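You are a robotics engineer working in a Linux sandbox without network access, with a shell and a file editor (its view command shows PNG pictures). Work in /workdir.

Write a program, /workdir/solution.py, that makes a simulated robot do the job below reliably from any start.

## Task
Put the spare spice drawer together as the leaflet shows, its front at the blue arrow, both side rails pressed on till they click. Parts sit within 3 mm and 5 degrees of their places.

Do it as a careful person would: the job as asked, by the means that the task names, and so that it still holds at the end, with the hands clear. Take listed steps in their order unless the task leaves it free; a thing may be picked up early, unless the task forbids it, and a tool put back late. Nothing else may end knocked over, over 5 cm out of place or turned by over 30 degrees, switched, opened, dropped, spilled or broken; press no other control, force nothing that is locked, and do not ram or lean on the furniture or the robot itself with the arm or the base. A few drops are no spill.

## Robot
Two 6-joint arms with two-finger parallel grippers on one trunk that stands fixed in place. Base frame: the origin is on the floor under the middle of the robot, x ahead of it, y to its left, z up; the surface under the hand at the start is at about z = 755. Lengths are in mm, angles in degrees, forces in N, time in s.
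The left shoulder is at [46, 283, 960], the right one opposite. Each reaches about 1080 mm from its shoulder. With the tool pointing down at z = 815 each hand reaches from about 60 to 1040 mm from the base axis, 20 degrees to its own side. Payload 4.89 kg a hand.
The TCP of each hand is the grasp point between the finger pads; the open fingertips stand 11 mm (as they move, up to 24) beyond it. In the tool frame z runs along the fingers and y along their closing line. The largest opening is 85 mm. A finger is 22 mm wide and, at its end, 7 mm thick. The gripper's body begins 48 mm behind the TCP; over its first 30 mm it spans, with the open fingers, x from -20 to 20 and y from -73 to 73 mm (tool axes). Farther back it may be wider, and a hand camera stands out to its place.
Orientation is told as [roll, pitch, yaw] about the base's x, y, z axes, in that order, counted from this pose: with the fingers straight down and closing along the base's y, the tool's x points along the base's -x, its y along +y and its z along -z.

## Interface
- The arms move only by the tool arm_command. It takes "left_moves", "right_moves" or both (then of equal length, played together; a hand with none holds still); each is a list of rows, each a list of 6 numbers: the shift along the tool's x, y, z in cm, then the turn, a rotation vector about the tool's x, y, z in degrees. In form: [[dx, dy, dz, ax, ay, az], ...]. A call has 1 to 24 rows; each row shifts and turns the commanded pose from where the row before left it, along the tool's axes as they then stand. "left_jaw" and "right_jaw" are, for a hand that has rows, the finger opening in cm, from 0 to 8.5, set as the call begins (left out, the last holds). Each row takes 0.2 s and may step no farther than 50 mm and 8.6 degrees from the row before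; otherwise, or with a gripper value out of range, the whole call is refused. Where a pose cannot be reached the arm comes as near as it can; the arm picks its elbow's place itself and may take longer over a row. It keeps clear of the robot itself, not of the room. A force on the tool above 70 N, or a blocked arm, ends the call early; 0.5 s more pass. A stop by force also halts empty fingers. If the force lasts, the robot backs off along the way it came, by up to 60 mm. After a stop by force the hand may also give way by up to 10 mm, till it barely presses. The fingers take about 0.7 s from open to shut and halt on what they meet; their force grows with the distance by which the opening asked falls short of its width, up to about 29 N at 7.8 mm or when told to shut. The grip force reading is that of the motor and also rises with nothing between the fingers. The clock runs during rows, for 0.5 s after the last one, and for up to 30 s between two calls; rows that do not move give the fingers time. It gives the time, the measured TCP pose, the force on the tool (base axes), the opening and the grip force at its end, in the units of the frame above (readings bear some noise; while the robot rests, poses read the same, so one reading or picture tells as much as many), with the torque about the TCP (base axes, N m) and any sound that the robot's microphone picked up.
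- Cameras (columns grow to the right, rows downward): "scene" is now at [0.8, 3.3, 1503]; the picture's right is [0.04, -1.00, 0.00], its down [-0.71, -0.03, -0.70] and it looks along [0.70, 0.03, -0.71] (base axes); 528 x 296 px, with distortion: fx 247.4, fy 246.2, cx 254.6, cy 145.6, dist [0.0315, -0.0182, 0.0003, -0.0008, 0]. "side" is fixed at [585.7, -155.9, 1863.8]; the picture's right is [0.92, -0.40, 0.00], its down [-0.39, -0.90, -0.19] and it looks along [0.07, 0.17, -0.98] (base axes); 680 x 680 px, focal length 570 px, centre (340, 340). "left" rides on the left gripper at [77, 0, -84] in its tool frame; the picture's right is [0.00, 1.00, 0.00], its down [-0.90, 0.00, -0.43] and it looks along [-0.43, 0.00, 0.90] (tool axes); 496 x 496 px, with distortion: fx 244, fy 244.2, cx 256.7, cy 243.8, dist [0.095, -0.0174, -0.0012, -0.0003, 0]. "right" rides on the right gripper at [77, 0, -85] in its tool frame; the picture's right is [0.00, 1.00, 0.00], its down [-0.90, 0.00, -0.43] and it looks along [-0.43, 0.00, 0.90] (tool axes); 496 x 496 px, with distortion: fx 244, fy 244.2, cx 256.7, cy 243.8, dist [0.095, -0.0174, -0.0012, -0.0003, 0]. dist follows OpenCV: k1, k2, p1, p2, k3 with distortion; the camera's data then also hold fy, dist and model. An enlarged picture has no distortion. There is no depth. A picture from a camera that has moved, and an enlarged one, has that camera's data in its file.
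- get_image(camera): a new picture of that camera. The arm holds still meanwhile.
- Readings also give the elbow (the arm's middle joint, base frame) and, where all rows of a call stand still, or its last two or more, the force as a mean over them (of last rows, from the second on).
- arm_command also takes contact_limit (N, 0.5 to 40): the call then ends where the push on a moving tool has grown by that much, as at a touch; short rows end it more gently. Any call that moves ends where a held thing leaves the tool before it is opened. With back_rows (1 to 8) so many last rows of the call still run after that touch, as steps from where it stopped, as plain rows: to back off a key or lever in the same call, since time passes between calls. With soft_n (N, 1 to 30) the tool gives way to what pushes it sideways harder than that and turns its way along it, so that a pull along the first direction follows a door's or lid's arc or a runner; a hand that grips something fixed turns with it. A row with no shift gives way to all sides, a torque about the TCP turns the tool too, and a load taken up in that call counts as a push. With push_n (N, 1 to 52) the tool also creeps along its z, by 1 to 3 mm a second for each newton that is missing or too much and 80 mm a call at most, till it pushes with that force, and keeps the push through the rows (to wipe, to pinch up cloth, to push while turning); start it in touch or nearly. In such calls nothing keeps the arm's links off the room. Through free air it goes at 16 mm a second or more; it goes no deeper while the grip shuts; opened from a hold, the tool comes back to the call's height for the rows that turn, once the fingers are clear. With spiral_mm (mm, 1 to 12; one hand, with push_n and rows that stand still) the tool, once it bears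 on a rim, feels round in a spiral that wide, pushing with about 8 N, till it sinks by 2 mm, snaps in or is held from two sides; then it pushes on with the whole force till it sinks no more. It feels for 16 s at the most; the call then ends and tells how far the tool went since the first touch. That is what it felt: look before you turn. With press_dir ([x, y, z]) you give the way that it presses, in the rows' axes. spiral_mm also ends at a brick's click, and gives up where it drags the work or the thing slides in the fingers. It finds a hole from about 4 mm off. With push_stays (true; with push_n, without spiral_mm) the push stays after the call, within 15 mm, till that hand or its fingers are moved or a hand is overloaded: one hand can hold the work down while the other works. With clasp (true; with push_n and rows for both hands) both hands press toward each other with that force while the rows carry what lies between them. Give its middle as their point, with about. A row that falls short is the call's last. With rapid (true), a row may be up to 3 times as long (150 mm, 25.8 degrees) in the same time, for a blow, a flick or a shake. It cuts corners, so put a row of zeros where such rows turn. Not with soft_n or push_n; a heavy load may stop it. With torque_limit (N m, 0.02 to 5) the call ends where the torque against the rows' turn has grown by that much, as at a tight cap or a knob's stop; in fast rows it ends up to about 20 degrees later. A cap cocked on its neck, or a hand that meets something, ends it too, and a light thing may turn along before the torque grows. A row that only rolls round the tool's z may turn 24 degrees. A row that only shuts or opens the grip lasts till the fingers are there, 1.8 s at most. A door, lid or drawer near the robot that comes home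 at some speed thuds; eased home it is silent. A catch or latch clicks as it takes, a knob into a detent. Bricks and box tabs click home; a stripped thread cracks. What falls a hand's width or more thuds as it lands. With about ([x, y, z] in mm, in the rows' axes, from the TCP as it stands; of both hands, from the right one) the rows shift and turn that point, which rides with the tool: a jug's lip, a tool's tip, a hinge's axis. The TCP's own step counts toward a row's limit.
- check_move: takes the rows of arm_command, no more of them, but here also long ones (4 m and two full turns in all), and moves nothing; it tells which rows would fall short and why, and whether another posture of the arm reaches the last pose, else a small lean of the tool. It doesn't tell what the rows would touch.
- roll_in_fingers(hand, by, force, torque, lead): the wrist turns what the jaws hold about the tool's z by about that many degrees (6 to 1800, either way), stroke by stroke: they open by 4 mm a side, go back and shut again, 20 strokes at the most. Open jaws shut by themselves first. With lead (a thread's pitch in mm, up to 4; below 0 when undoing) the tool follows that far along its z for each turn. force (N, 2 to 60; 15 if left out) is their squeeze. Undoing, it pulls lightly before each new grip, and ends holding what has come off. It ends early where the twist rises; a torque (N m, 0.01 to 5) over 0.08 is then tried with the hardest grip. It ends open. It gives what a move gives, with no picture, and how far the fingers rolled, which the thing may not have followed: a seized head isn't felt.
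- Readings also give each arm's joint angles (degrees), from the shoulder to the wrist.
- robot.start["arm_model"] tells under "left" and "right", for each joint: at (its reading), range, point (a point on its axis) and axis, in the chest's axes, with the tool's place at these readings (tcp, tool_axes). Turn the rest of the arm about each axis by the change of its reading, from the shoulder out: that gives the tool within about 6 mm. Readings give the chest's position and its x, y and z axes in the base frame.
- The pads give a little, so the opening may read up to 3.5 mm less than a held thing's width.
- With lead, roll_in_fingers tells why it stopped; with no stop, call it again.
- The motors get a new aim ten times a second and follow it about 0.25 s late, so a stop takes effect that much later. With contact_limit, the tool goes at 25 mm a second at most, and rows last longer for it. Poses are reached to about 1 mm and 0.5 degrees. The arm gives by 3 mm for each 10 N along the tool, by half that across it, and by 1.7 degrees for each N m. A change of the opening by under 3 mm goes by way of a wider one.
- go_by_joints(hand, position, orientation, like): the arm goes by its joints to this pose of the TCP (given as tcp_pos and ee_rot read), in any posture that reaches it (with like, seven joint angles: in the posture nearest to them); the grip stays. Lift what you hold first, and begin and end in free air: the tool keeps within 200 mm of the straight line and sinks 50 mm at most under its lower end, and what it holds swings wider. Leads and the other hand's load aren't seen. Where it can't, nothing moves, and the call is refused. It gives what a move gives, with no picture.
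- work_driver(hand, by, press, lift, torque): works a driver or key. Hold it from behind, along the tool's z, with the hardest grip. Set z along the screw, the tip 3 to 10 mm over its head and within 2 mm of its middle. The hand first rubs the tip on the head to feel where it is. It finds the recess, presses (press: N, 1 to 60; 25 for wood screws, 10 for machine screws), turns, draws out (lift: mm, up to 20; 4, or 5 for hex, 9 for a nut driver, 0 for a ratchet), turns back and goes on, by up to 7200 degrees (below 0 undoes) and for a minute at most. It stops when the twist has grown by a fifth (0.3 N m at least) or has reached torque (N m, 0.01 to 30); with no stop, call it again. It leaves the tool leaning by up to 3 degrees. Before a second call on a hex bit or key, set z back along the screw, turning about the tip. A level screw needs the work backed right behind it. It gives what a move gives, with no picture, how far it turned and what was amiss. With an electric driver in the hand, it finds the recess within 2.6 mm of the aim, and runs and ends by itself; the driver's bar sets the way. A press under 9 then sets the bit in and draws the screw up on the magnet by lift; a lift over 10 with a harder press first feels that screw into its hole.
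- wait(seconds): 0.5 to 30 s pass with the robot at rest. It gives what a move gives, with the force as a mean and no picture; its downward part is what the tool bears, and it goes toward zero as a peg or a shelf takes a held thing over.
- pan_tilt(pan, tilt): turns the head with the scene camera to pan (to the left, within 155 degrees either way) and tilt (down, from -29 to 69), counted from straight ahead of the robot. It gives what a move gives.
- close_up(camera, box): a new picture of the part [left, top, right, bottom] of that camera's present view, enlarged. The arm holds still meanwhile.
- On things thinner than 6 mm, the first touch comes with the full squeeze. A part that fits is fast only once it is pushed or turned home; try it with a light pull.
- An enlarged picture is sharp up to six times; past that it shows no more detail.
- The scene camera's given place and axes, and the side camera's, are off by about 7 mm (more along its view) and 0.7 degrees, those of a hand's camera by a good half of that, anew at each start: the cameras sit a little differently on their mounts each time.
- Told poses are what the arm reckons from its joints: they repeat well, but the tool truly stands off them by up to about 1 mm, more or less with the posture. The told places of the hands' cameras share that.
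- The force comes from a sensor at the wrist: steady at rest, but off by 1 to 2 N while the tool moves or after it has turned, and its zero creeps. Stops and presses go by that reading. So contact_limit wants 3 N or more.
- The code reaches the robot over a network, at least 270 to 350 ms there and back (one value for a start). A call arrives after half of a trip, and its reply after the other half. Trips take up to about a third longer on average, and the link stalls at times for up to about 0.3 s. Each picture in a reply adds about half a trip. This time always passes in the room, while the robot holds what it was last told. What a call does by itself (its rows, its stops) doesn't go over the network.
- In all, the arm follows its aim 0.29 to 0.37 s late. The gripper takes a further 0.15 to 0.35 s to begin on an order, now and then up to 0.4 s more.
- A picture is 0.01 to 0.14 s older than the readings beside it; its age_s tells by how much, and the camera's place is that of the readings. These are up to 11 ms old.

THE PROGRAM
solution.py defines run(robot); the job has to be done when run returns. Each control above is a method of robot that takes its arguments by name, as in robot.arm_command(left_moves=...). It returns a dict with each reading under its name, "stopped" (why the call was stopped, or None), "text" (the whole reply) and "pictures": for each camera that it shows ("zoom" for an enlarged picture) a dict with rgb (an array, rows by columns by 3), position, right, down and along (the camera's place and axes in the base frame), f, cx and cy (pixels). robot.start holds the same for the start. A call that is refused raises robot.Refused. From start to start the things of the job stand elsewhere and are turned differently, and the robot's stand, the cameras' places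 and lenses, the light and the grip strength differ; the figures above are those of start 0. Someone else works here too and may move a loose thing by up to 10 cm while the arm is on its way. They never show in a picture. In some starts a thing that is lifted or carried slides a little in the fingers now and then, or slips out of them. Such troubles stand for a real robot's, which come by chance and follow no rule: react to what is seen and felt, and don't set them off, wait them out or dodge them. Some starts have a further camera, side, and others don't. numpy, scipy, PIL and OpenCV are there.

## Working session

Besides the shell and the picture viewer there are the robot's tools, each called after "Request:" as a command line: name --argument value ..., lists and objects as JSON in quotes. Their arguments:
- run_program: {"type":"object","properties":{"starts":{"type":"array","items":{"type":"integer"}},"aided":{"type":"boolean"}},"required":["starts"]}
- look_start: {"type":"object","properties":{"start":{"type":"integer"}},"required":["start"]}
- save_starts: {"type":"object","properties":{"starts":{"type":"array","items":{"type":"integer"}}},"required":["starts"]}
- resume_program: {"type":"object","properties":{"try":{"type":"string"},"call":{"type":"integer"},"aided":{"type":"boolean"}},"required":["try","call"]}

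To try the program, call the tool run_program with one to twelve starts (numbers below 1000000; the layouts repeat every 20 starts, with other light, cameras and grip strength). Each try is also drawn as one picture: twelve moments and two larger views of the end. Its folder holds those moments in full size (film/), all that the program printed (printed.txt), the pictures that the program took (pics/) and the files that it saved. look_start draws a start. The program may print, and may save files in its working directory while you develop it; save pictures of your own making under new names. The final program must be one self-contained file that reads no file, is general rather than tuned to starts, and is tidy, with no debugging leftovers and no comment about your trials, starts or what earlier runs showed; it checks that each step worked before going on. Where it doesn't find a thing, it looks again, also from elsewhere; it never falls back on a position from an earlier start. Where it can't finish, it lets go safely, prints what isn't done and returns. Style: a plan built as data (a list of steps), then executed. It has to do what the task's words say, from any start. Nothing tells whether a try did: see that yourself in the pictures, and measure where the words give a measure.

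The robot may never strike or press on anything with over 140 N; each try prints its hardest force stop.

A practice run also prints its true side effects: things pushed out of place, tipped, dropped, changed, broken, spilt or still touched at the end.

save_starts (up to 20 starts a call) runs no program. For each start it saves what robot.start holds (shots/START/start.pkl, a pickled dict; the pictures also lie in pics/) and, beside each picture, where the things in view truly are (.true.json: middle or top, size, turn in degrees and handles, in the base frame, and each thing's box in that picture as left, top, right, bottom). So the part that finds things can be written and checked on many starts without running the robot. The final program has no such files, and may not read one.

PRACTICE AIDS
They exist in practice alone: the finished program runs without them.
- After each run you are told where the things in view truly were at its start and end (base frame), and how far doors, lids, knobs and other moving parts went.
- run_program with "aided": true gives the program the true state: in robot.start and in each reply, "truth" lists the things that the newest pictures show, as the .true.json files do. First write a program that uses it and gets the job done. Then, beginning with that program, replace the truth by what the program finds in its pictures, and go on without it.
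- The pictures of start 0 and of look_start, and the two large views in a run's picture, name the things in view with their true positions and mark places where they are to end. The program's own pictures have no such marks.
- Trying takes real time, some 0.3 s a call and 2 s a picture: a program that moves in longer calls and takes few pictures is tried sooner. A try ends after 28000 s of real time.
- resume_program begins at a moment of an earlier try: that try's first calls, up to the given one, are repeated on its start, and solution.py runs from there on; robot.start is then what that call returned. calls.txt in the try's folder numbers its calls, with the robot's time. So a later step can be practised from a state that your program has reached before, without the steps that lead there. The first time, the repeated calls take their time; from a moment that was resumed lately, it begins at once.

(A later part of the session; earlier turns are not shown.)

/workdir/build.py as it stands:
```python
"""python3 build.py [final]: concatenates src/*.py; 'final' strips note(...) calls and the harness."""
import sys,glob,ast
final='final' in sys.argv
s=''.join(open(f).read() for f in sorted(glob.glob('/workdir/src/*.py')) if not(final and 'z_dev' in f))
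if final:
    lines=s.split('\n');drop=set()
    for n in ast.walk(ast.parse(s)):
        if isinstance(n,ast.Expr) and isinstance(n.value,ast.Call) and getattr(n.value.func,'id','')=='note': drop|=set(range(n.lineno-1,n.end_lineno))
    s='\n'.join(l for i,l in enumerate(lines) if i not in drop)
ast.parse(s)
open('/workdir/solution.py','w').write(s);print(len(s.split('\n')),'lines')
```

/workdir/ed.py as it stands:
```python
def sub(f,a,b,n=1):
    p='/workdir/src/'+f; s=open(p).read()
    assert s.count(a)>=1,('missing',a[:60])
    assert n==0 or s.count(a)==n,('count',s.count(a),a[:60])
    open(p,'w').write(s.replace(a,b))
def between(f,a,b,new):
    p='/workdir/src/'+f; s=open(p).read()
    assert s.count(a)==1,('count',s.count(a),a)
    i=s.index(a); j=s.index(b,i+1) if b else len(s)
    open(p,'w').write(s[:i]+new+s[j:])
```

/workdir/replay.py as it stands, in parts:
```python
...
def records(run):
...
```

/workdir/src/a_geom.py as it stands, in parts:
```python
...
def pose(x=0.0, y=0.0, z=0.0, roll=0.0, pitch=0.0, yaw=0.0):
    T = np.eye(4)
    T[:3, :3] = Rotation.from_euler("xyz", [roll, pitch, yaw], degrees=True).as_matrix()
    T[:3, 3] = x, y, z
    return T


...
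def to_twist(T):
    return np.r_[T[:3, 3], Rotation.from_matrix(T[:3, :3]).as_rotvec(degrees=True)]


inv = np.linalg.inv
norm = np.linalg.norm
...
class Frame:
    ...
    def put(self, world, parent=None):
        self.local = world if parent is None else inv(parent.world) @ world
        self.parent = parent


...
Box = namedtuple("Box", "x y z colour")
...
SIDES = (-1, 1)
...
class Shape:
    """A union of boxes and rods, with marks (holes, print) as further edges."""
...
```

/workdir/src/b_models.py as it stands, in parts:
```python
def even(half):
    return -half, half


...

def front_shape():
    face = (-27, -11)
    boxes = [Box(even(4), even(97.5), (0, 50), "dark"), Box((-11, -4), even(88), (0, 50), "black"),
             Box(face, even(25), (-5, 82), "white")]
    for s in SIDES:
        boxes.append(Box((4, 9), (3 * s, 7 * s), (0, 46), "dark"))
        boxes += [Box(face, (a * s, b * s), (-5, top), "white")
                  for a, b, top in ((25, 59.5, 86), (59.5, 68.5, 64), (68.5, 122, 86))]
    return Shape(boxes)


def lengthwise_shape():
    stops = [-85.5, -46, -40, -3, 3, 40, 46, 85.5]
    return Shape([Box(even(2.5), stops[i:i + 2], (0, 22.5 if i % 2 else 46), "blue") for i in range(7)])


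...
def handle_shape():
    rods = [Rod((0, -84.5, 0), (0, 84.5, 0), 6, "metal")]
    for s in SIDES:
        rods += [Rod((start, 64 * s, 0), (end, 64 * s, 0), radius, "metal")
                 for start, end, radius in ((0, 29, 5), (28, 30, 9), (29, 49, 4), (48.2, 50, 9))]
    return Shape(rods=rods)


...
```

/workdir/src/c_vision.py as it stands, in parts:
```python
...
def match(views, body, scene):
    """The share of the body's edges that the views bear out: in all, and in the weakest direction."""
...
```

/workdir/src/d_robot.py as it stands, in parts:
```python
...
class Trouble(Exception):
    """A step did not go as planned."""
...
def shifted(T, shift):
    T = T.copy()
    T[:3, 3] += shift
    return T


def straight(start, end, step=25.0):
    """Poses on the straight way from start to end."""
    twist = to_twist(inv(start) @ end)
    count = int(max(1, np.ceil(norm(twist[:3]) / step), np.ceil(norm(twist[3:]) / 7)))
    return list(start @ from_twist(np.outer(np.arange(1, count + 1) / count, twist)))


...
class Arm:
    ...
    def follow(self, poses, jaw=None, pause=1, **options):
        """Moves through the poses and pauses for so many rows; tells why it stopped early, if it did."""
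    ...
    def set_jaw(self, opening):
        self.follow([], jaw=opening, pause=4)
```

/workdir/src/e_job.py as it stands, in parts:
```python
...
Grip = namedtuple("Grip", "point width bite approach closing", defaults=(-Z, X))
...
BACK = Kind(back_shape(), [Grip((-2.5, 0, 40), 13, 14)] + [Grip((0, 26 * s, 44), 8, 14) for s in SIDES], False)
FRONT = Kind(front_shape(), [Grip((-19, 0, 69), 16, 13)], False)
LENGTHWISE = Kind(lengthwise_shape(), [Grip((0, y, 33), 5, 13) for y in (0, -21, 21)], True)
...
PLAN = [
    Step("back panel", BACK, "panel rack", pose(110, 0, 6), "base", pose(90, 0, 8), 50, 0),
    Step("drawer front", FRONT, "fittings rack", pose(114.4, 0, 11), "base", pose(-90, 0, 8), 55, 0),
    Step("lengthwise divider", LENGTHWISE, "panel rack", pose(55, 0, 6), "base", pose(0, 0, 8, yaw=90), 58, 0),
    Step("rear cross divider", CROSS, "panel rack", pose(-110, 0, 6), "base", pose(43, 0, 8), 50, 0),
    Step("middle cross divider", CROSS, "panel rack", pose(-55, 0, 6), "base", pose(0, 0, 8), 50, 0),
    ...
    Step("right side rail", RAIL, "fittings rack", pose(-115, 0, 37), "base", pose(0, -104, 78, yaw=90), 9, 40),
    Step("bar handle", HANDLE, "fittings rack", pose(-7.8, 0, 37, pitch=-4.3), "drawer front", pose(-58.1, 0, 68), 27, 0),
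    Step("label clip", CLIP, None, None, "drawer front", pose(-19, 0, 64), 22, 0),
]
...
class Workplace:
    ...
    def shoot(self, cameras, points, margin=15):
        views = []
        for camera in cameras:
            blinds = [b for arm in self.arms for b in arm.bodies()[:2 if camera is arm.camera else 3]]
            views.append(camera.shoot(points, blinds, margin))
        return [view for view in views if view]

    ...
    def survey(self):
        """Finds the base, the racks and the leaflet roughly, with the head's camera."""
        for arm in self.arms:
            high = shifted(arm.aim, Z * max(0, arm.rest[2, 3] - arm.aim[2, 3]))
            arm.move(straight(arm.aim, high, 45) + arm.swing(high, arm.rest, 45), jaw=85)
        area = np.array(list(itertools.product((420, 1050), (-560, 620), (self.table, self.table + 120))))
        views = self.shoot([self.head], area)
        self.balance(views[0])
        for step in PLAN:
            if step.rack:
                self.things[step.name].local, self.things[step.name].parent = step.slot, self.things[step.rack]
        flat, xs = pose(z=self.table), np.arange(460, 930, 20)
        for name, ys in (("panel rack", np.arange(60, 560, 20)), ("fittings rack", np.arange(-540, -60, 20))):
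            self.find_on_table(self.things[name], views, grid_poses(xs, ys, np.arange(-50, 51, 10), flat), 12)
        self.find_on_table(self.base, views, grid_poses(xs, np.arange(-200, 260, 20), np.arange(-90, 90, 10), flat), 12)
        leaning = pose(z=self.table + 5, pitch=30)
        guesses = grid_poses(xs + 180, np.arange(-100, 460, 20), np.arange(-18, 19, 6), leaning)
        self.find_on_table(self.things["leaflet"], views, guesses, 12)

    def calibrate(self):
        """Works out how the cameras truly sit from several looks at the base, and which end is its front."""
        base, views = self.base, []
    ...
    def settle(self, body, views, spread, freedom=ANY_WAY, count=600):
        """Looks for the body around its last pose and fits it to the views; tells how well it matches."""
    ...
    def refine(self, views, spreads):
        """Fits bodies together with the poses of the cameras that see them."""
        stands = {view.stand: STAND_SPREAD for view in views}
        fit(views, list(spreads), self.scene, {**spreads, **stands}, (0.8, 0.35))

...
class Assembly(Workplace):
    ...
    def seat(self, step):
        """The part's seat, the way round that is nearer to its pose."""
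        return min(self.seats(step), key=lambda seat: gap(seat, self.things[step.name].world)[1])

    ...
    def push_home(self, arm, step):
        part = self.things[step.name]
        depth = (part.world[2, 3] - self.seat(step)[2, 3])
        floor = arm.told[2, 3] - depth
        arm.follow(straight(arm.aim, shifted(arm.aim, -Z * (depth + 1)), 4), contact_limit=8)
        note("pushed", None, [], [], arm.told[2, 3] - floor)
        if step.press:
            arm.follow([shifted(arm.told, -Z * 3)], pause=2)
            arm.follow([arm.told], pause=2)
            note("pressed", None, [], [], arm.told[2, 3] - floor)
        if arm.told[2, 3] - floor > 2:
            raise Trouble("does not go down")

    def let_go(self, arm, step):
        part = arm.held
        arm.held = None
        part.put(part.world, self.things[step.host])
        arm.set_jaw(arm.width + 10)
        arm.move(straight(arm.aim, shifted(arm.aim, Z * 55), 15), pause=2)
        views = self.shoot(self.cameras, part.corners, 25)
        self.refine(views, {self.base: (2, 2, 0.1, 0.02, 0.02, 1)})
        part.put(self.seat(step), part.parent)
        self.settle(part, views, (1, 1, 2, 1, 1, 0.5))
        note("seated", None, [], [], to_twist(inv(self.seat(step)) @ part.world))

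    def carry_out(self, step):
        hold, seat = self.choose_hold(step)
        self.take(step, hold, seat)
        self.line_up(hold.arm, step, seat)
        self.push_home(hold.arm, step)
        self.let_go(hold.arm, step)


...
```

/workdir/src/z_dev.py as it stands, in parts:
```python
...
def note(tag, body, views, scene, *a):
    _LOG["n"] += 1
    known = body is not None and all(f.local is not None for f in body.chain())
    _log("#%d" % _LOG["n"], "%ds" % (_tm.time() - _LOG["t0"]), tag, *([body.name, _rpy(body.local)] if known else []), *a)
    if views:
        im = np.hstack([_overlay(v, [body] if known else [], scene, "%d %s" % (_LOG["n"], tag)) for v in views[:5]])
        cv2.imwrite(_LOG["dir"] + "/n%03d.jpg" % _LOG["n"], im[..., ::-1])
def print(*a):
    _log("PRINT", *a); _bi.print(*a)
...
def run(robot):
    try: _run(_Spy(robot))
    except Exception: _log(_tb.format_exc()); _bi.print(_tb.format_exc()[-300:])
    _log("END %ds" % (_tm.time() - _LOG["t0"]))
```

```bash
cd /workdir && grep -v Traceback runs/010_start1/log.txt | tail -n 52 | head -n 40 | cut -c1-230; echo; tail -n 36 runs/010_start2/log.txt | head -n 24 | cut -c1-230
```

```text
  c220 t514 R n4  [674.5, -134.3, 862.7] [1.9, -0.6, -4.1] F [-6.8, 3.6, -1.2] w 11.60
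      truth side rail [674.0, -133.0, 837.0] -94.00 1
#97 813s line right side rail [0.38 0.20 13.66 179.73 1.34 -89.96] M(0.75 0.64) M(0.49 0.13) [0.42 -0.49 0.03 0.27 0.58 -0.14] [682.07 -29.82 755.10 -0.03 -0.05 -3.99]
  c224 t518 R n6 {'contact_limit': 8} [674.8, -134.2, 846.7] [1.9, -0.5, -4.2] F [-0.2, -0.4, 3.9] w 11.60 heard: snap
      truth side rail [675.0, -133.0, 822.0] -94.00 0
#98 818s pushed 0.03
  c225 t520 R n3  [674.8, -134.2, 846.7] [1.8, -0.5, -4.2] F [-0.8, -3.4, 5.4] w 11.60
  c226 t521 R n3  [674.8, -134.2, 846.7] [1.8, -0.5, -4.2] F [0.6, -3.0, -0.8] w 11.60
#99 824s pressed 0.03
  c227 t523 R n4 {'jaw': 2.2} [675.0, -133.3, 847.9] [1.8, -0.5, -4.2] F [0.2, 0.0, 0.0] w 21.50
  c228 t525 R n6  [674.8, -133.9, 902.0] [1.8, -0.5, -4.2] F [0.2, 0.4, 0.3] w 21.50
#100 836s settle right side rail [0.09 -104.14 78.18 -0.13 1.39 -90.21] M(0.79 0.52) M(0.80 0.63) M(0.68 0.49)
#101 836s seated [0.14 0.09 0.18 -0.13 1.39 -0.21]
#102 836s hold right 5.84 [0.00 0.00 10.50 127.28 -127.28 0.00]
  c232 t533 R n18 {'jaw': 3.0} [689.3, -395.8, 864.4] [-2.2, 0.3, 78.0] F [6.9, -2.4, 1.4] w 29.60
  c233 t535 L n7 {'jaw': 8.5} [486.7, 112.9, 1072.3] [-0.3, -36.0, -69.7] F [0.1, -0.6, -0.4] w 85.30
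#103 851s settle bar handle [-7.59 -0.15 37.25 0.15 -3.86 0.31] M(0.67 0.54) M(0.64 0.34) M(0.62 0.32)
  c237 t540 R n3 {'jaw': 2.8} [690.0, -395.0, 838.2] [-3.4, 0.1, 78.0] F [6.5, -2.2, 1.5] w 27.50
  c238 t543 R n3 {'contact_limit': 8} [690.4, -395.1, 803.6] [-3.4, 0.1, 78.0] F [0.3, -0.1, 0.2] w 27.50
  c239 t545 R n4 {'jaw': 0.0} [690.3, -395.1, 803.6] [-3.4, 0.1, 78.0] F [0.2, 0.1, 0.2] w 11.60
  c240 t547 R n4  [690.0, -395.2, 833.0] [-3.4, 0.1, 78.0] F [0.7, -1.0, -1.3] w 11.60
      truth bar handle [712.0, -400.0, 823.0] -102.00 4
  c241 t553 R n20  [533.0, -19.3, 885.0] [-1.0, -0.1, 85.8] F [0.6, -0.4, -0.7] w 11.60
      truth bar handle [555.0, -21.0, 874.0] -94.00 1
#104 882s settle base [682.15 -29.85 755.10 -0.03 -0.05 -4.18] M(0.56 0.23) M(0.56 0.23) M(0.56 0.23)
#105 883s settle bar handle [0.44 0.46 10.58 -179.93 0.29 -90.42] M(0.62 0.43) M(0.61 0.43) M(0.61 0.42)
#106 884s line bar handle [0.22 0.08 10.47 179.77 -0.44 -90.10] M(0.64 0.46) M(0.59 0.25) [-0.24 -0.46 12.30 -0.20 0.43 0.04] [682.17 -30.22 755.09 -0.03 -0.05 -4.15]
  c245 t560 R n4  [532.8, -18.5, 872.9] [-1.5, -0.1, 85.8] F [1.6, -0.2, -0.5] w 11.60
      truth bar handle [555.0, -20.0, 862.0] -94.00 2
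#107 898s line bar handle [0.26 -0.07 10.76 -179.95 -0.35 -90.09] M(0.56 0.42) M(0.57 0.23) [-0.53 0.49 -0.00 0.09 -0.18 0.04] [682.14 -30.34 755.08 -0.03 -0.05 -4.15]
  c249 t564 R n10 {'contact_limit': 8} [532.7, -18.6, 838.1] [-1.6, -0.1, 85.8] F [0.8, -0.4, 0.6] w 11.60
      truth bar handle [552.0, -20.0, 840.0] -94.00 29
#108 905s pushed -0.82
  c250 t566 R n4 {'jaw': 2.2} [533.2, -18.6, 838.1] [-1.5, -0.1, 85.8] F [-0.5, -0.3, -0.1] w 21.50
      truth bar handle [490.0, -22.0, 763.0] -82.00 173
  c251 t569 R n6  [533.6, -18.8, 892.7] [-1.5, -0.1, 85.8] F [-0.4, 0.4, 0.2] w 21.50
#109 917s settle bar handle [-60.36 -1.00 66.34 1.35 -2.87 0.82] M(0.13 0.00) M(0.11 0.00) M(0.13 0.00)
#110 917s seated [-2.26 -1.00 -1.66 1.37 -2.86 0.85]
  File "solution.py", line 1334, in run
    try: _run(_Spy(robot))

#26 186s settle label clip [547.85 117.31 754.53 0.00 0.00 22.55] M(0.78 0.48) M(0.78 0.48) M(0.78 0.48)
#27 186s hold left 6.51 [-2.50 0.00 50.49 127.28 127.28 0.00]
  c31 t120 L n22 {'jaw': 3.0} [754.2, 287.4, 869.9] [0.7, 0.2, -96.6] F [1.9, 3.4, -2.3] w 30.00
  c32 t124 R n16 {'jaw': 8.5} [743.4, -124.4, 1007.4] [-0.2, -35.9, 70.2] F [-4.0, 0.9, -2.8] w 85.10
#28 204s settle back panel [110.67 0.31 5.10 0.24 -0.03 0.10] M(0.77 0.46) M(0.77 0.45) M(0.77 0.45)
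  c36 t131 L n2 {'jaw': 2.9} [753.7, 287.3, 846.1] [0.1, 0.1, -97.1] F [2.0, 4.1, -2.9] w 29.30
  c37 t134 L n3 {'contact_limit': 8} [754.2, 287.1, 811.1] [0.1, 0.1, -97.1] F [0.2, -0.3, 0.7] w 29.30
  c38 t136 L n4 {'jaw': 0.0} [754.2, 287.1, 811.1] [0.1, 0.1, -97.1] F [0.2, -0.3, 0.8] w 12.90
  c39 t138 L n4  [754.3, 287.2, 840.7] [0.1, 0.1, -97.1] F [0.2, 0.0, -0.7] w 12.90
      truth back panel [754.0, 287.0, 820.0] -97.00 0
  c40 t143 L n16  [788.2, 6.3, 881.7] [-0.3, 0.1, -86.6] F [0.0, -0.3, 0.3] w 12.90
      truth back panel [788.0, 6.0, 861.0] -87.00 0
#29 231s settle base [701.43 0.49 754.54 -0.01 -0.01 3.69] M(0.74 0.67) M(0.74 0.67) M(0.74 0.67)
#30 234s settle back panel [-0.31 2.59 49.81 179.73 0.26 89.85] M(0.78 0.68) M(0.78 0.68) M(0.78 0.68)
#31 234s line back panel [-0.40 2.39 50.28 179.85 0.17 89.94] M(0.83 0.76) M(0.80 0.73) [-0.52 0.15 12.05 -0.09 0.14 -0.22] [701.43 0.52 754.52 -0.00 -0.01 3.67]
  c44 t152 L n4  [788.5, 6.3, 869.4] [0.2, 0.1, -86.1] F [0.3, -0.6, 0.0] w 12.90
      truth back panel [789.0, 6.0, 849.0] -86.00 0
#32 247s line back panel [-0.29 2.49 50.17 179.82 0.15 89.94] M(0.82 0.74) M(0.81 0.75) [0.45 0.12 -0.11 -0.12 -0.33 0.26] [701.37 0.61 754.49 -0.00 -0.02 3.69]
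  c48 t158 L n16 {'contact_limit': 8} [788.3, 5.9, 815.8] [0.2, 0.5, -86.2] F [0.3, -0.2, 0.8] w 12.90 stopped in row 16 (left hand): the force on the tool changed by as much as was asked; the commanded pose now lies on the row's 
      truth back panel [789.0, 6.0, 792.0] -86.00 0
#33 254s pushed 3.29
Traceback (most recent call last):
  File "solution.py", line 1334, in run
    try: _run(_Spy(robot))
```

```bash
cd /workdir && for s in 1 3 5; do echo start $s; grep -E "pushed|seated|heard|hold|spots|label clip" runs/010_start$s/log.txt | cut -c1-150 | sed 's/stopped in.*//' | awk '{printf "%s | ", $0} /seated/ {print ""}' | sed 's/#[0-9]* [0-9]*s //g' | cut -c1-420; echo; done
```

```text
start 1
spots [1503.88 -1024.71 770.23 275.23] [1483.37 -984.48 770.23 245.44] [1272.61 -980.34 770.23 1940.72] [1273.94 -1060.74 770.23 2030.22] [62 | table label clip [623.15 -191.59 755.23 0.00 0.00 73.71] [0.49 0.46 0.45] | settle label clip [623.09 -191.12 755.24 0.00 -0.00 76.51] M(0.78 0.60) M(0.78 0.60) M(0.78 0.60) | hold left 7.06 [-2.50 0.00 50.49 127.28 127.28 0.00] | pushed 0.66 | seated [-0.39 -0.64 -0.03 -0.14
hold right 5.94 [-19.00 0.00 80.45 127.28 -127.28 0.00] | pushed -0.09 | seated [0.68 -0.11 -1.93 0.09 -0.99 0.03] | 
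hold left 3.77 [0.00 0.00 44.41 127.28 -127.28 0.00] | pushed -0.09 | seated [-0.20 0.26 -0.36 0.08 0.46 0.34] | 
hold left 16.32 [0.00 22.00 44.41 127.28 -127.28 0.00] | pushed 0.06 | seated [-0.32 -0.40 0.07 0.08 0.07 0.07] | 
hold left 16.36 [0.00 22.00 44.41 127.28 -127.28 0.00] | pushed 0.39 | seated [-0.01 0.38 -0.07 0.07 -0.03 -0.04] | 
hold left 16.38 [0.00 22.00 44.41 127.28 -127.28 0.00] | pushed 0.79 | seated [-0.40 0.09 0.11 -0.01 0.23 -0.07] | 
hold right 4.79 [0.00 0.00 13.50 127.28 -127.28 0.00] |   c199 t471 R n6 {'contact_limit': 8} [690.6, 73.5, 847.2] [0.4, 0.1, -4.1] F [0.4, -0.1, 2.6] w 11.60 heard: snap | pushed 0.28 | seated [0.03 0.52 0.54 0.06 0.40 -0.15] | 
hold right 4.19 [0.00 0.00 13.50 127.28 -127.28 0.00] |   c224 t518 R n6 {'contact_limit': 8} [674.8, -134.2, 846.7] [1.9, -0.5, -4.2] F [-0.2, -0.4, 3.9] w 11.60 heard: snap | pushed 0.03 | seated [0.14 0.09 0.18 -0.13 1.39 -0.21] | 
hold right 5.84 [0.00 0.00 10.50 127.28 -127.28 0.00] | pushed -0.82 | seated [-2.26 -1.00 -1.66 1.37 -2.86 0.85] | 
    hold, seat = self.choose_hold(step) |   File "solution.py", line 1189, in choose_hold | 

start 3
spots [1505.89 538.73 769.97 1474.65] [1388.25 -897.87 769.97 700.80] [1172.94 -879.62 769.97 2194.91] [1168.64 -948.27 769.97 1675.95] [939. | table label clip [776.50 -25.05 754.97 0.00 0.00 -83.91] [0.22 0.21 0.21] | settle label clip [776.41 -24.74 754.97 -0.00 -0.00 -83.13] M(0.72 0.41) M(0.71 0.41) M(0.72 0.41) | hold left 6.55 [-2.50 0.00 50.49 127.28 127.28 0.00] | pushed 0.45 | seated [0.49 -0.04 -0.15 -0.13
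hold right 6.84 [-19.00 0.00 80.45 127.28 -127.28 0.00] | pushed -0.73 | seated [0.25 0.40 -1.87 0.04 -0.40 -0.07] | 
hold left 4.34 [0.00 0.00 44.41 127.28 -127.28 0.00] | pushed 0.29 | seated [-0.58 0.75 -0.19 0.05 0.55 0.05] | 
hold left 15.92 [0.00 22.00 44.41 127.28 -127.28 0.00] | pushed 0.11 | seated [0.63 0.56 -0.25 -0.02 -0.78 0.01] | 
hold left 15.98 [0.00 22.00 44.41 127.28 -127.28 0.00] | pushed 0.24 | seated [0.29 0.25 -0.14 -0.09 -0.35 0.02] | 
hold left 15.98 [0.00 22.00 44.41 127.28 -127.28 0.00] | pushed 0.47 | seated [0.46 0.27 -0.16 -0.13 -0.38 0.01] | 
hold right 3.90 [0.00 0.00 13.50 127.28 127.28 0.00] |   c203 t472 R n6 {'contact_limit': 8} [557.3, 125.3, 846.0] [0.3, 0.1, 7.5] F [-0.1, -0.3, 4.5] w 11.50 heard: snap | pushed 0.64 | seated [0.02 -0.22 0.52 0.24 -0.34 -0.07] | 
hold right 3.16 [0.00 0.00 13.50 127.28 127.28 0.00] |   c228 t519 R n6 {'contact_limit': 8} [582.0, -80.9, 846.6] [-0.2, 0.1, 7.6] F [-1.4, -0.2, 4.5] w 11.50 heard: snap | pushed 1.01 | seated [-0.07 -0.11 0.51 0.33 -0.24 0.23] | 
hold right 6.89 [0.00 0.00 10.50 127.28 -127.28 0.00] | pushed -0.59 | seated [0.97 -0.00 -2.74 -0.31 -4.10 -0.32] | 
hold right 3.04 [0.00 0.00 28.20 127.28 -127.28 0.00] | settle label clip [778.11 -24.80 751.86 -0.05 -0.12 -83.13] M(0.78 0.65) M(0.78 0.65) M(0.78 0.64) |       truth label clip [776.0, -25.0, 796.0] -173.00 0 |       truth label clip [489.0, 5.0, 902.0] -92.00 1 |       truth label clip [461.0, 8.0, 877.0] -83.00 1 | settle label clip [1.32 0.09 27.35 179.74 0.73 -89.34] M(0.81 0.56) M(0.81 0.56) M(0.81 0.56) | li

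start 5
spots [1591.45 -848.33 770.66 756.33] [1367.69 -828.93 770.66 1975.43] [1368.50 -907.24 770.66 2072.24] [1173.29 211.45 770.66 215.15] [902.8 | table label clip [899.41 54.94 755.66 0.00 0.00 -23.37] [0.22 0.20 0.20] | settle label clip [899.45 54.77 755.66 0.00 -0.00 -22.74] M(0.73 0.52) M(0.73 0.52) M(0.72 0.54) | hold left 3.82 [-2.50 0.00 50.49 127.28 -127.28 0.00] | pushed 0.40 | seated [0.32 -0.26 0.26 0.00 -0.
hold right 21.73 [-19.00 -2.67 81.58 -120.95 120.95 12.71] | pushed -0.12 | seated [0.33 0.78 -1.55 0.06 -0.49 0.03] | 
hold left 4.70 [0.00 0.00 44.41 127.28 -127.28 0.00] | pushed 0.61 | seated [0.17 -0.39 -0.03 -0.13 0.20 0.00] | 
hold left 14.17 [0.00 22.00 44.41 127.28 -127.28 0.00] | pushed 0.46 | seated [0.14 0.06 0.31 0.01 0.15 -0.16] | 
hold left 14.19 [0.00 22.00 44.41 127.28 -127.28 0.00] | pushed 0.25 | seated [0.03 0.79 0.22 -0.07 0.45 -0.03] | 
hold left 14.18 [0.00 22.00 44.41 127.28 -127.28 0.00] | pushed 0.00 | seated [0.04 -0.01 0.40 -0.00 0.36 -0.08] | 
hold right 49.06 [0.00 -9.30 13.78 -107.91 -107.91 -32.99] |   c201 t474 R n6 {'contact_limit': 8} [814.7, 130.7, 845.7] [2.7, 33.9, -72.7] F [-1.2, -0.9, 2.2] w 12.00 heard: snap | pushed 0.23 | seated [-0.02 -0.17 0.47 0.31 4.89 -0.03] | 
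hold right 5.55 [0.00 0.00 13.50 127.28 127.28 0.00] |   c228 t527 R n6 {'contact_limit': 8} [612.1, 86.1, 846.8] [2.1, 0.4, 105.7] F [-0.7, -1.7, 3.0] w 11.60 heard: snap | pushed 0.71 | seated [-0.07 0.08 0.48 -0.09 -0.52 -0.05] | 
hold right 38.77 [0.00 22.53 11.63 -120.95 120.95 12.71] | pushed -0.26 | seated [1.06 0.06 -3.19 -0.22 -4.41 -0.03] | 
    hold, seat = self.choose_hold(step) |   File "solution.py", line 1189, in choose_hold | 
```

View /workdir/runs/008_start0/n041.jpg

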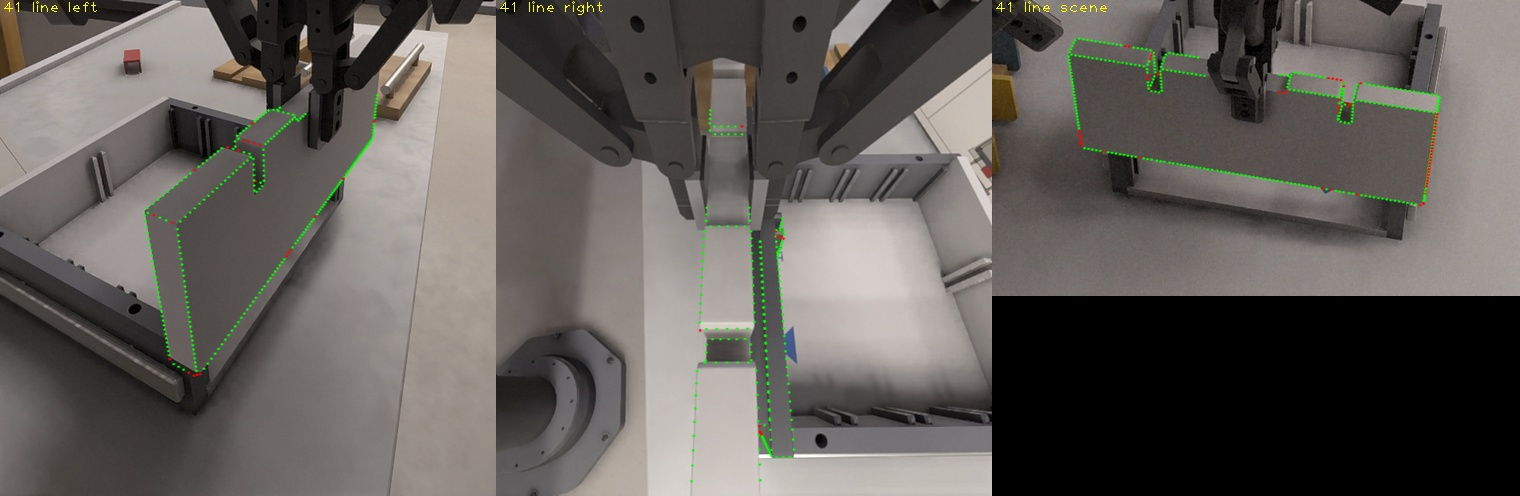

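View /workdir/runs/010_start1/n107.jpg

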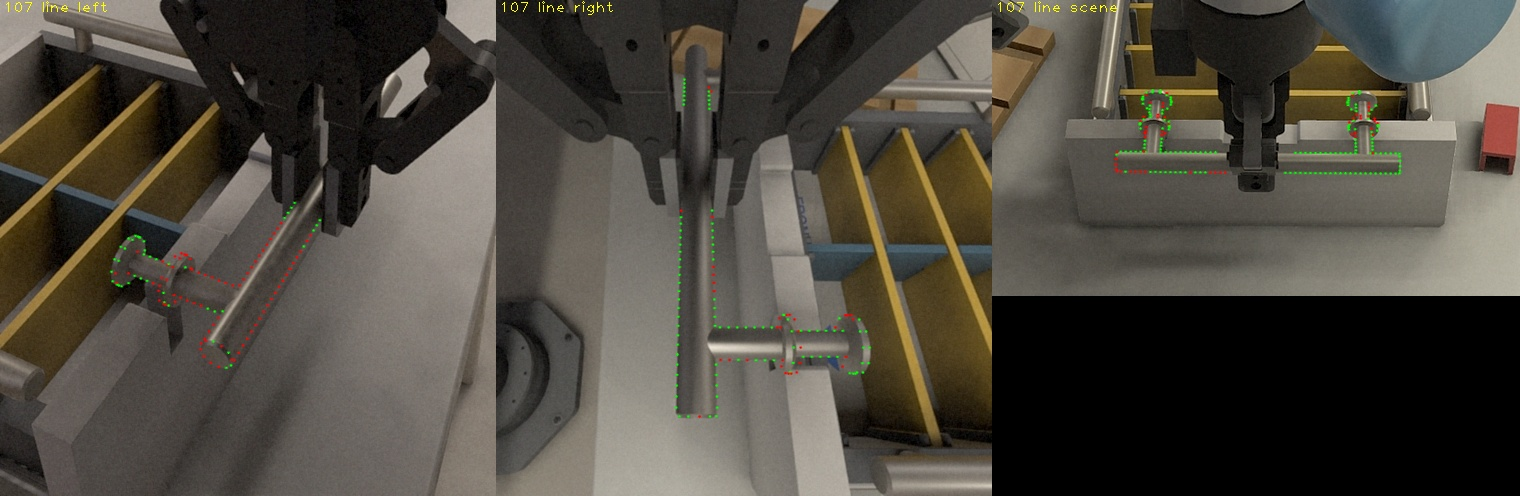

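```bash
cd /workdir && python3 - <<'EOF'
from replay import records
import cv2,numpy as np
r=records(8)
for t in r[40][2]['truth']: print(t)
print()
for t in r[-3][2]['truth']: print(t)
ims=[]
for i in (262,263,264,269):
    p=r[i][2]['pictures']['zoom']; print(i,r[i][1],p['file'],p['f'])
im=cv2.imread(r[263][2]['pictures']['zoom']['file'])[::-1,::-1]
im2=cv2.imread(r[269][2]['pictures']['zoom']['file'])[::-1,::-1]
cv2.imwrite('v/a.png',cv2.resize(np.hstack([im,im2]),None,fx=1.6,fy=1.6,interpolation=cv2.INTER_CUBIC))
EOF
```

```text
{'name': 'drawer base', 'centre': [709.0, 33.0, 784.0], 'size': [234.0, 200.0, 58.0], 'yaw': -99.0, 'tilt': 0, 'foot_top_z': [755.0, 813.0]}
{'name': 'back panel', 'centre': [797.0, 18.0, 861.0], 'size': [195.0, 13.0, 58.0], 'yaw': -99.0, 'tilt': 0, 'foot_top_z': [832.0, 891.0]}
{'name': 'drawer front', 'centre': [789.0, -348.0, 806.0], 'size': [244.0, 36.0, 91.0], 'yaw': -99.0, 'tilt': 0, 'foot_top_z': [761.0, 852.0]}
{'name': 'lengthwise divider', 'centre': [753.0, 334.0, 784.0], 'size': [171.0, 5.0, 46.0], 'yaw': -93.0, 'tilt': 0, 'foot_top_z': [761.0, 807.0]}
{'name': 'cross divider', 'centre': [698.0, 337.0, 784.0], 'size': [195.0, 5.0, 46.0], 'yaw': -93.0, 'tilt': 0, 'foot_top_z': [761.0, 807.0]}
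{'name': 'cross divider', 'centre': [643.0, 340.0, 784.0], 'size': [195.0, 5.0, 46.0], 'yaw': -93.0, 'tilt': 0, 'foot_top_z': [761.0, 807.0]}
{'name': 'cross divider', 'centre': [588.0, 344.0, 784.0], 'size': [195.0, 5.0, 46.0], 'yaw': -93.0, 'tilt': 0, 'foot_top_z': [761.0, 807.0]}
{'name': 'bar handle', 'centre': [699.0, -334.0, 793.0], 'size': [170.0, 56.0, 18.0], 'yaw': -99.0, 'tilt': 4, 'foot_top_z': [783.0, 804.0]}
{'name': 'label clip', 'centre': [961.0, -261.0, 766.0], 'size': [46.0, 23.0, 22.0], 'yaw': -55.0, 'tilt': 0, 'foot_top_z': [755.0, 777.0]}
{'name': 'side rail', 'centre': [572.0, -314.0, 780.0], 'size': [12.0, 170.0, 35.0], 'yaw': -9.0, 'tilt': 0, 'foot_top_z': [763.0, 798.0]}
{'name': 'side rail', 'centre': [621.0, -322.0, 780.0], 'size': [12.0, 170.0, 35.0], 'yaw': -9.0, 'tilt': 0, 'foot_top_z': [763.0, 798.0]}
{'name': 'leaflet', 'centre': [970.0, 224.0, 888.0], 'size': [420.0, 193.0, 265.0], 'yaw': -91.0, 'tilt': 0, 'foot_top_z': [755.0, 1020.0]}
{'name': 'fittings rack', 'centre': [685.0, -332.0, 778.0], 'size': [170.0, 270.0, 47.0], 'yaw': -99.0, 'tilt': 0, 'foot_top_z': [755.0, 802.0]}
{'name': 'panel rack', 'centre': [698.0, 337.0, 762.0], 'size': [150.0, 270.0, 14.0], 'yaw': -93.0, 'tilt': 0, 'foot_top_z': [755.0, 769.0]}

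{'name': 'drawer base', 'centre': [706.0, 36.0, 784.0], 'size': [234.0, 200.0, 58.0], 'yaw': -100.0, 'tilt': 0, 'foot_top_z': [755.0, 813.0]}
{'name': 'back panel', 'centre': [793.0, 22.0, 792.0], 'size': [195.0, 13.0, 58.0], 'yaw': -100.0, 'tilt': 0, 'foot_top_z': [763.0, 821.0]}
{'name': 'drawer front', 'centre': [608.0, 52.0, 801.0], 'size': [244.0, 36.0, 91.0], 'yaw': -100.0, 'tilt': 1, 'foot_top_z': [756.0, 847.0]}
{'name': 'lengthwise divider', 'centre': [706.0, 36.0, 786.0], 'size': [171.0, 5.0, 46.0], 'yaw': 171.0, 'tilt': 0, 'foot_top_z': [763.0, 809.0]}
{'name': 'cross divider', 'centre': [663.0, 43.0, 786.0], 'size': [195.0, 5.0, 46.0], 'yaw': 81.0, 'tilt': 0, 'foot_top_z': [763.0, 809.0]}
{'name': 'cross divider', 'centre': [706.0, 36.0, 786.0], 'size': [195.0, 5.0, 46.0], 'yaw': 81.0, 'tilt': 0, 'foot_top_z': [763.0, 809.0]}
{'name': 'cross divider', 'centre': [749.0, 29.0, 786.0], 'size': [195.0, 5.0, 46.0], 'yaw': 80.0, 'tilt': 0, 'foot_top_z': [763.0, 809.0]}
{'name': 'bar handle', 'centre': [582.0, 56.0, 827.0], 'size': [170.0, 56.0, 18.0], 'yaw': -100.0, 'tilt': 5, 'foot_top_z': [816.0, 838.0]}
{'name': 'label clip', 'centre': [597.0, 53.0, 836.0], 'size': [46.0, 23.0, 22.0], 'yaw': -100.0, 'tilt': 1, 'foot_top_z': [824.0, 847.0]}
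{'name': 'side rail', 'centre': [689.0, -67.0, 821.0], 'size': [12.0, 170.0, 35.0], 'yaw': -99.0, 'tilt': 0, 'foot_top_z': [804.0, 839.0]}
{'name': 'side rail', 'centre': [723.0, 138.0, 823.0], 'size': [12.0, 170.0, 35.0], 'yaw': -99.0, 'tilt': 0, 'foot_top_z': [805.0, 840.0]}
{'name': 'panel rack', 'centre': [698.0, 337.0, 762.0], 'size': [150.0, 270.0, 14.0], 'yaw': -93.0, 'tilt': 0, 'foot_top_z': [755.0, 769.0]}
{'name': 'leaflet', 'centre': [970.0, 224.0, 888.0], 'size': [420.0, 193.0, 265.0], 'yaw': -91.0, 'tilt': 0, 'foot_top_z': [755.0, 1020.0]}
{'name': 'fittings rack', 'centre': [685.0, -332.0, 778.0], 'size': [170.0, 270.0, 47.0], 'yaw': -99.0, 'tilt': 0, 'foot_top_z': [755.0, 802.0]}
262 {'camera': 'left', 'box': [205, 85, 356, 236]} /workdir/runs/008_start0/pics/306_zoom.png 810.2
263 {'camera': 'right', 'box': [25, 81, 383, 439]} /workdir/runs/008_start0/pics/307_zoom.png 354.0
264 {'camera': 'scene', 'box': [200, 133, 288, 183]} /workdir/runs/008_start0/pics/308_zoom.png 1458.1
269 {'camera': 'right', 'box': [80, 77, 364, 361]} /workdir/runs/008_start0/pics/313_zoom.png 440.3
```

View /workdir/v/a.png

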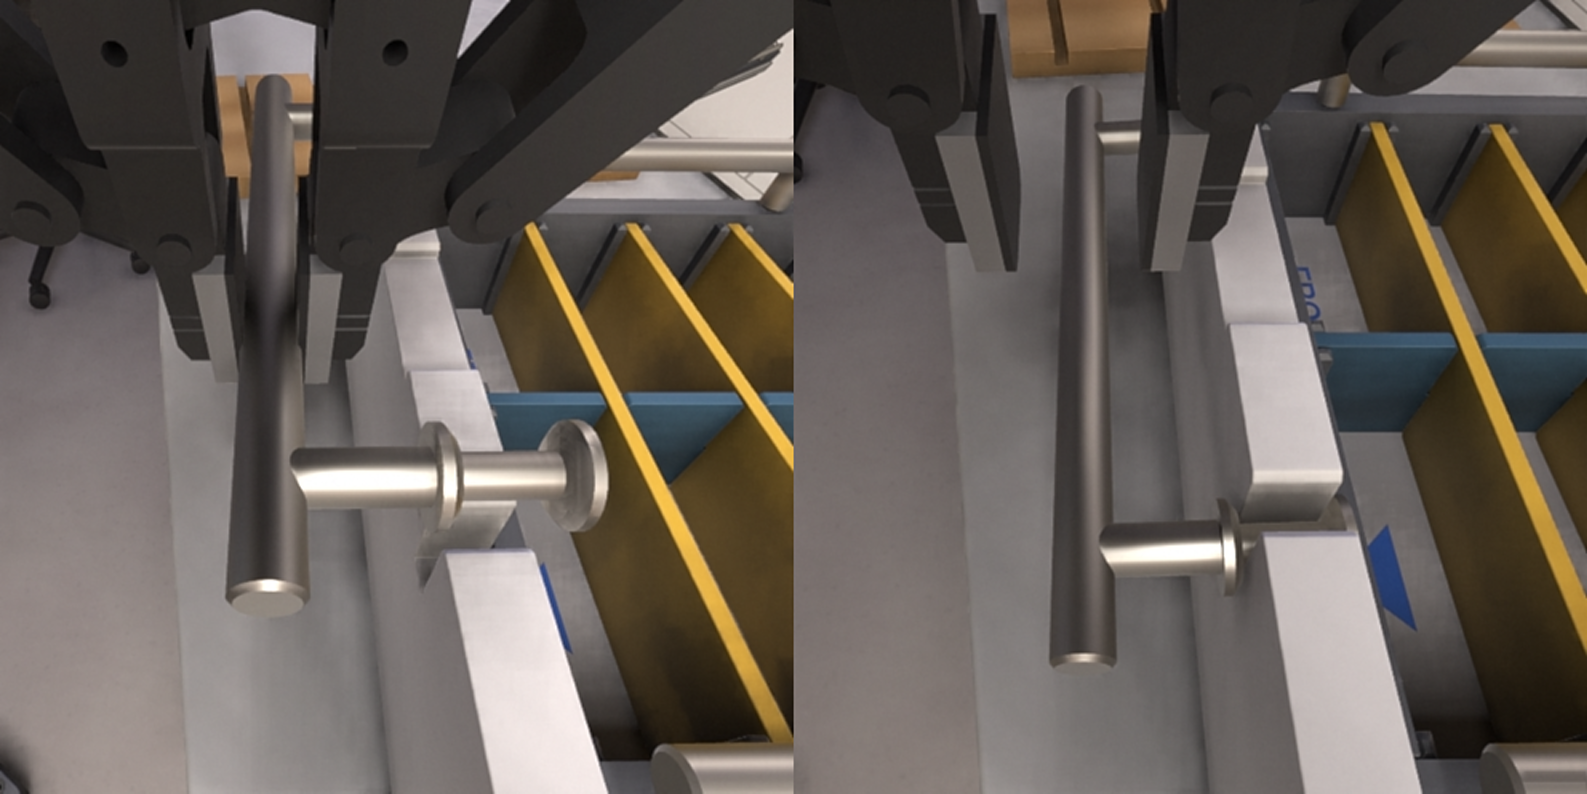

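```bash
cd /workdir && python3 - <<'EOF'
import cv2,numpy as np,glob,re
out=[]
for d in ('008_start0','010_start1','010_start3','010_start5'):
    n=[int(re.match(r'#(\d+)',l).group(1)) for l in open(f'runs/{d}/log.txt') if 'line bar handle' in l][-1]
    im=cv2.imread(f'runs/{d}/n{n:03d}.jpg')[:,496:992]
    out.append(cv2.resize(im[220:420,100:420],None,fx=2.5,fy=2.5,interpolation=cv2.INTER_CUBIC))
cv2.imwrite('v/a.png',np.vstack([np.hstack(out[:2]),np.hstack(out[2:])]))
EOF
```

```text
(no output)
```

View /workdir/v/a.png

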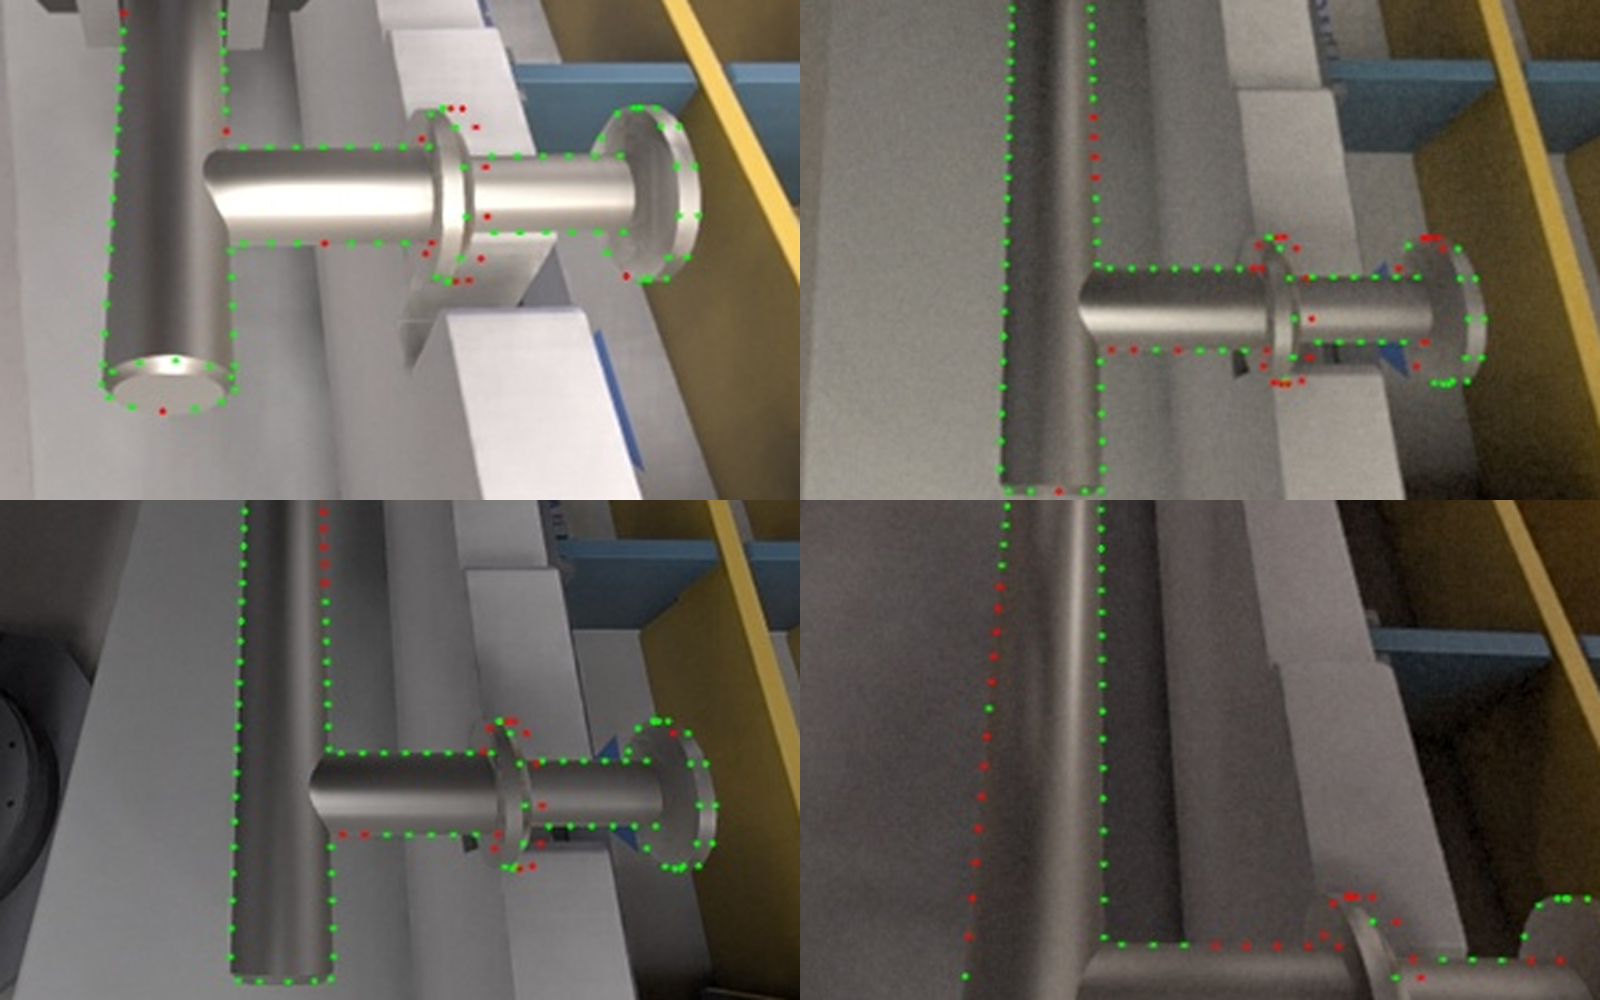

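```bash
cd /workdir && python3 - <<'EOF'
from ed import *
sub('b_models.py','((0, 29, 5), (28, 30, 9), (29, 49, 4), (48.2, 50, 9))','((0, 27, 5), (26, 28, 9), (27, 49, 4), (48, 50, 9))')
between('b_models.py','def front_shape','def lengthwise_shape','''def front_shape():
    face = (-27, -11)
    boxes = [Box(even(4), even(97.5), (0, 48), "dark"), Box((-11, -4), even(88), (0, 48), "black"),
             Box(face, even(25), (-7, 80), "white")]
    for s in SIDES:
        boxes.append(Box((4, 9), (3 * s, 7 * s), (0, 46), "dark"))
        boxes += [Box(face, (a * s, b * s), (-7, top), "white")
                  for a, b, top in ((25, 59.5, 84), (59.5, 68.5, 62), (68.5, 122, 84))]
    return Shape(boxes)


''')
sub('e_job.py','Grip((-19, 0, 69), 16, 13)','Grip((-19, 0, 67), 16, 13)')
sub('e_job.py','pose(114.4, 0, 11), "base", pose(-90, 0, 8), 55','pose(115, 0, 13), "base", pose(-90, 0, 8), 57')
sub('e_job.py','pose(-58.1, 0, 68)','pose(-57, 0, 66)')
sub('e_job.py','pose(-19, 0, 64)','pose(-19, 0, 62)')
sub('e_job.py','''        if arm.told[2, 3] - floor > 2:
            raise Trouble("does not go down")
''','''        views = self.shoot(self.cameras, part.corners, 25)
        self.settle(part, views, (1, 3, 4, 3, 1, 0.5), count=1500)
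        self.refine(views, {self.base: (2, 2, 0.1, 0.02, 0.02, 1), part: (2,) * 6})
        off = to_twist(inv(self.seat(step)) @ part.world)
        note("bottom", None, [], [], off)
        if norm(off[:3]) > 4 or norm(off[3:]) > 6:
            raise Trouble("does not go down")
''')
sub('e_job.py','''    for step in PLAN:
        job.carry_out(step)
''','''    for step in PLAN:
        try:
            job.carry_out(step)
        except Trouble as trouble:
            note("TROUBLE", None, [], [], step.name, trouble)
            for arm in job.arms:
                if arm.held:
                    arm.held.put(arm.held.world)
                    arm.held = None
                arm.set_jaw(40)
                arm.follow(straight(arm.aim, shifted(arm.aim, Z * max(0, 950 - arm.aim[2, 3]))))
            robot.get_image(camera="scene")
''')
sub('z_dev.py','_bi.print(_tb.format_exc()[-300:])','_bi.print(_tb.format_exc()[-70:])')
EOF
python3 build.py
```

```text
1352 lines
```

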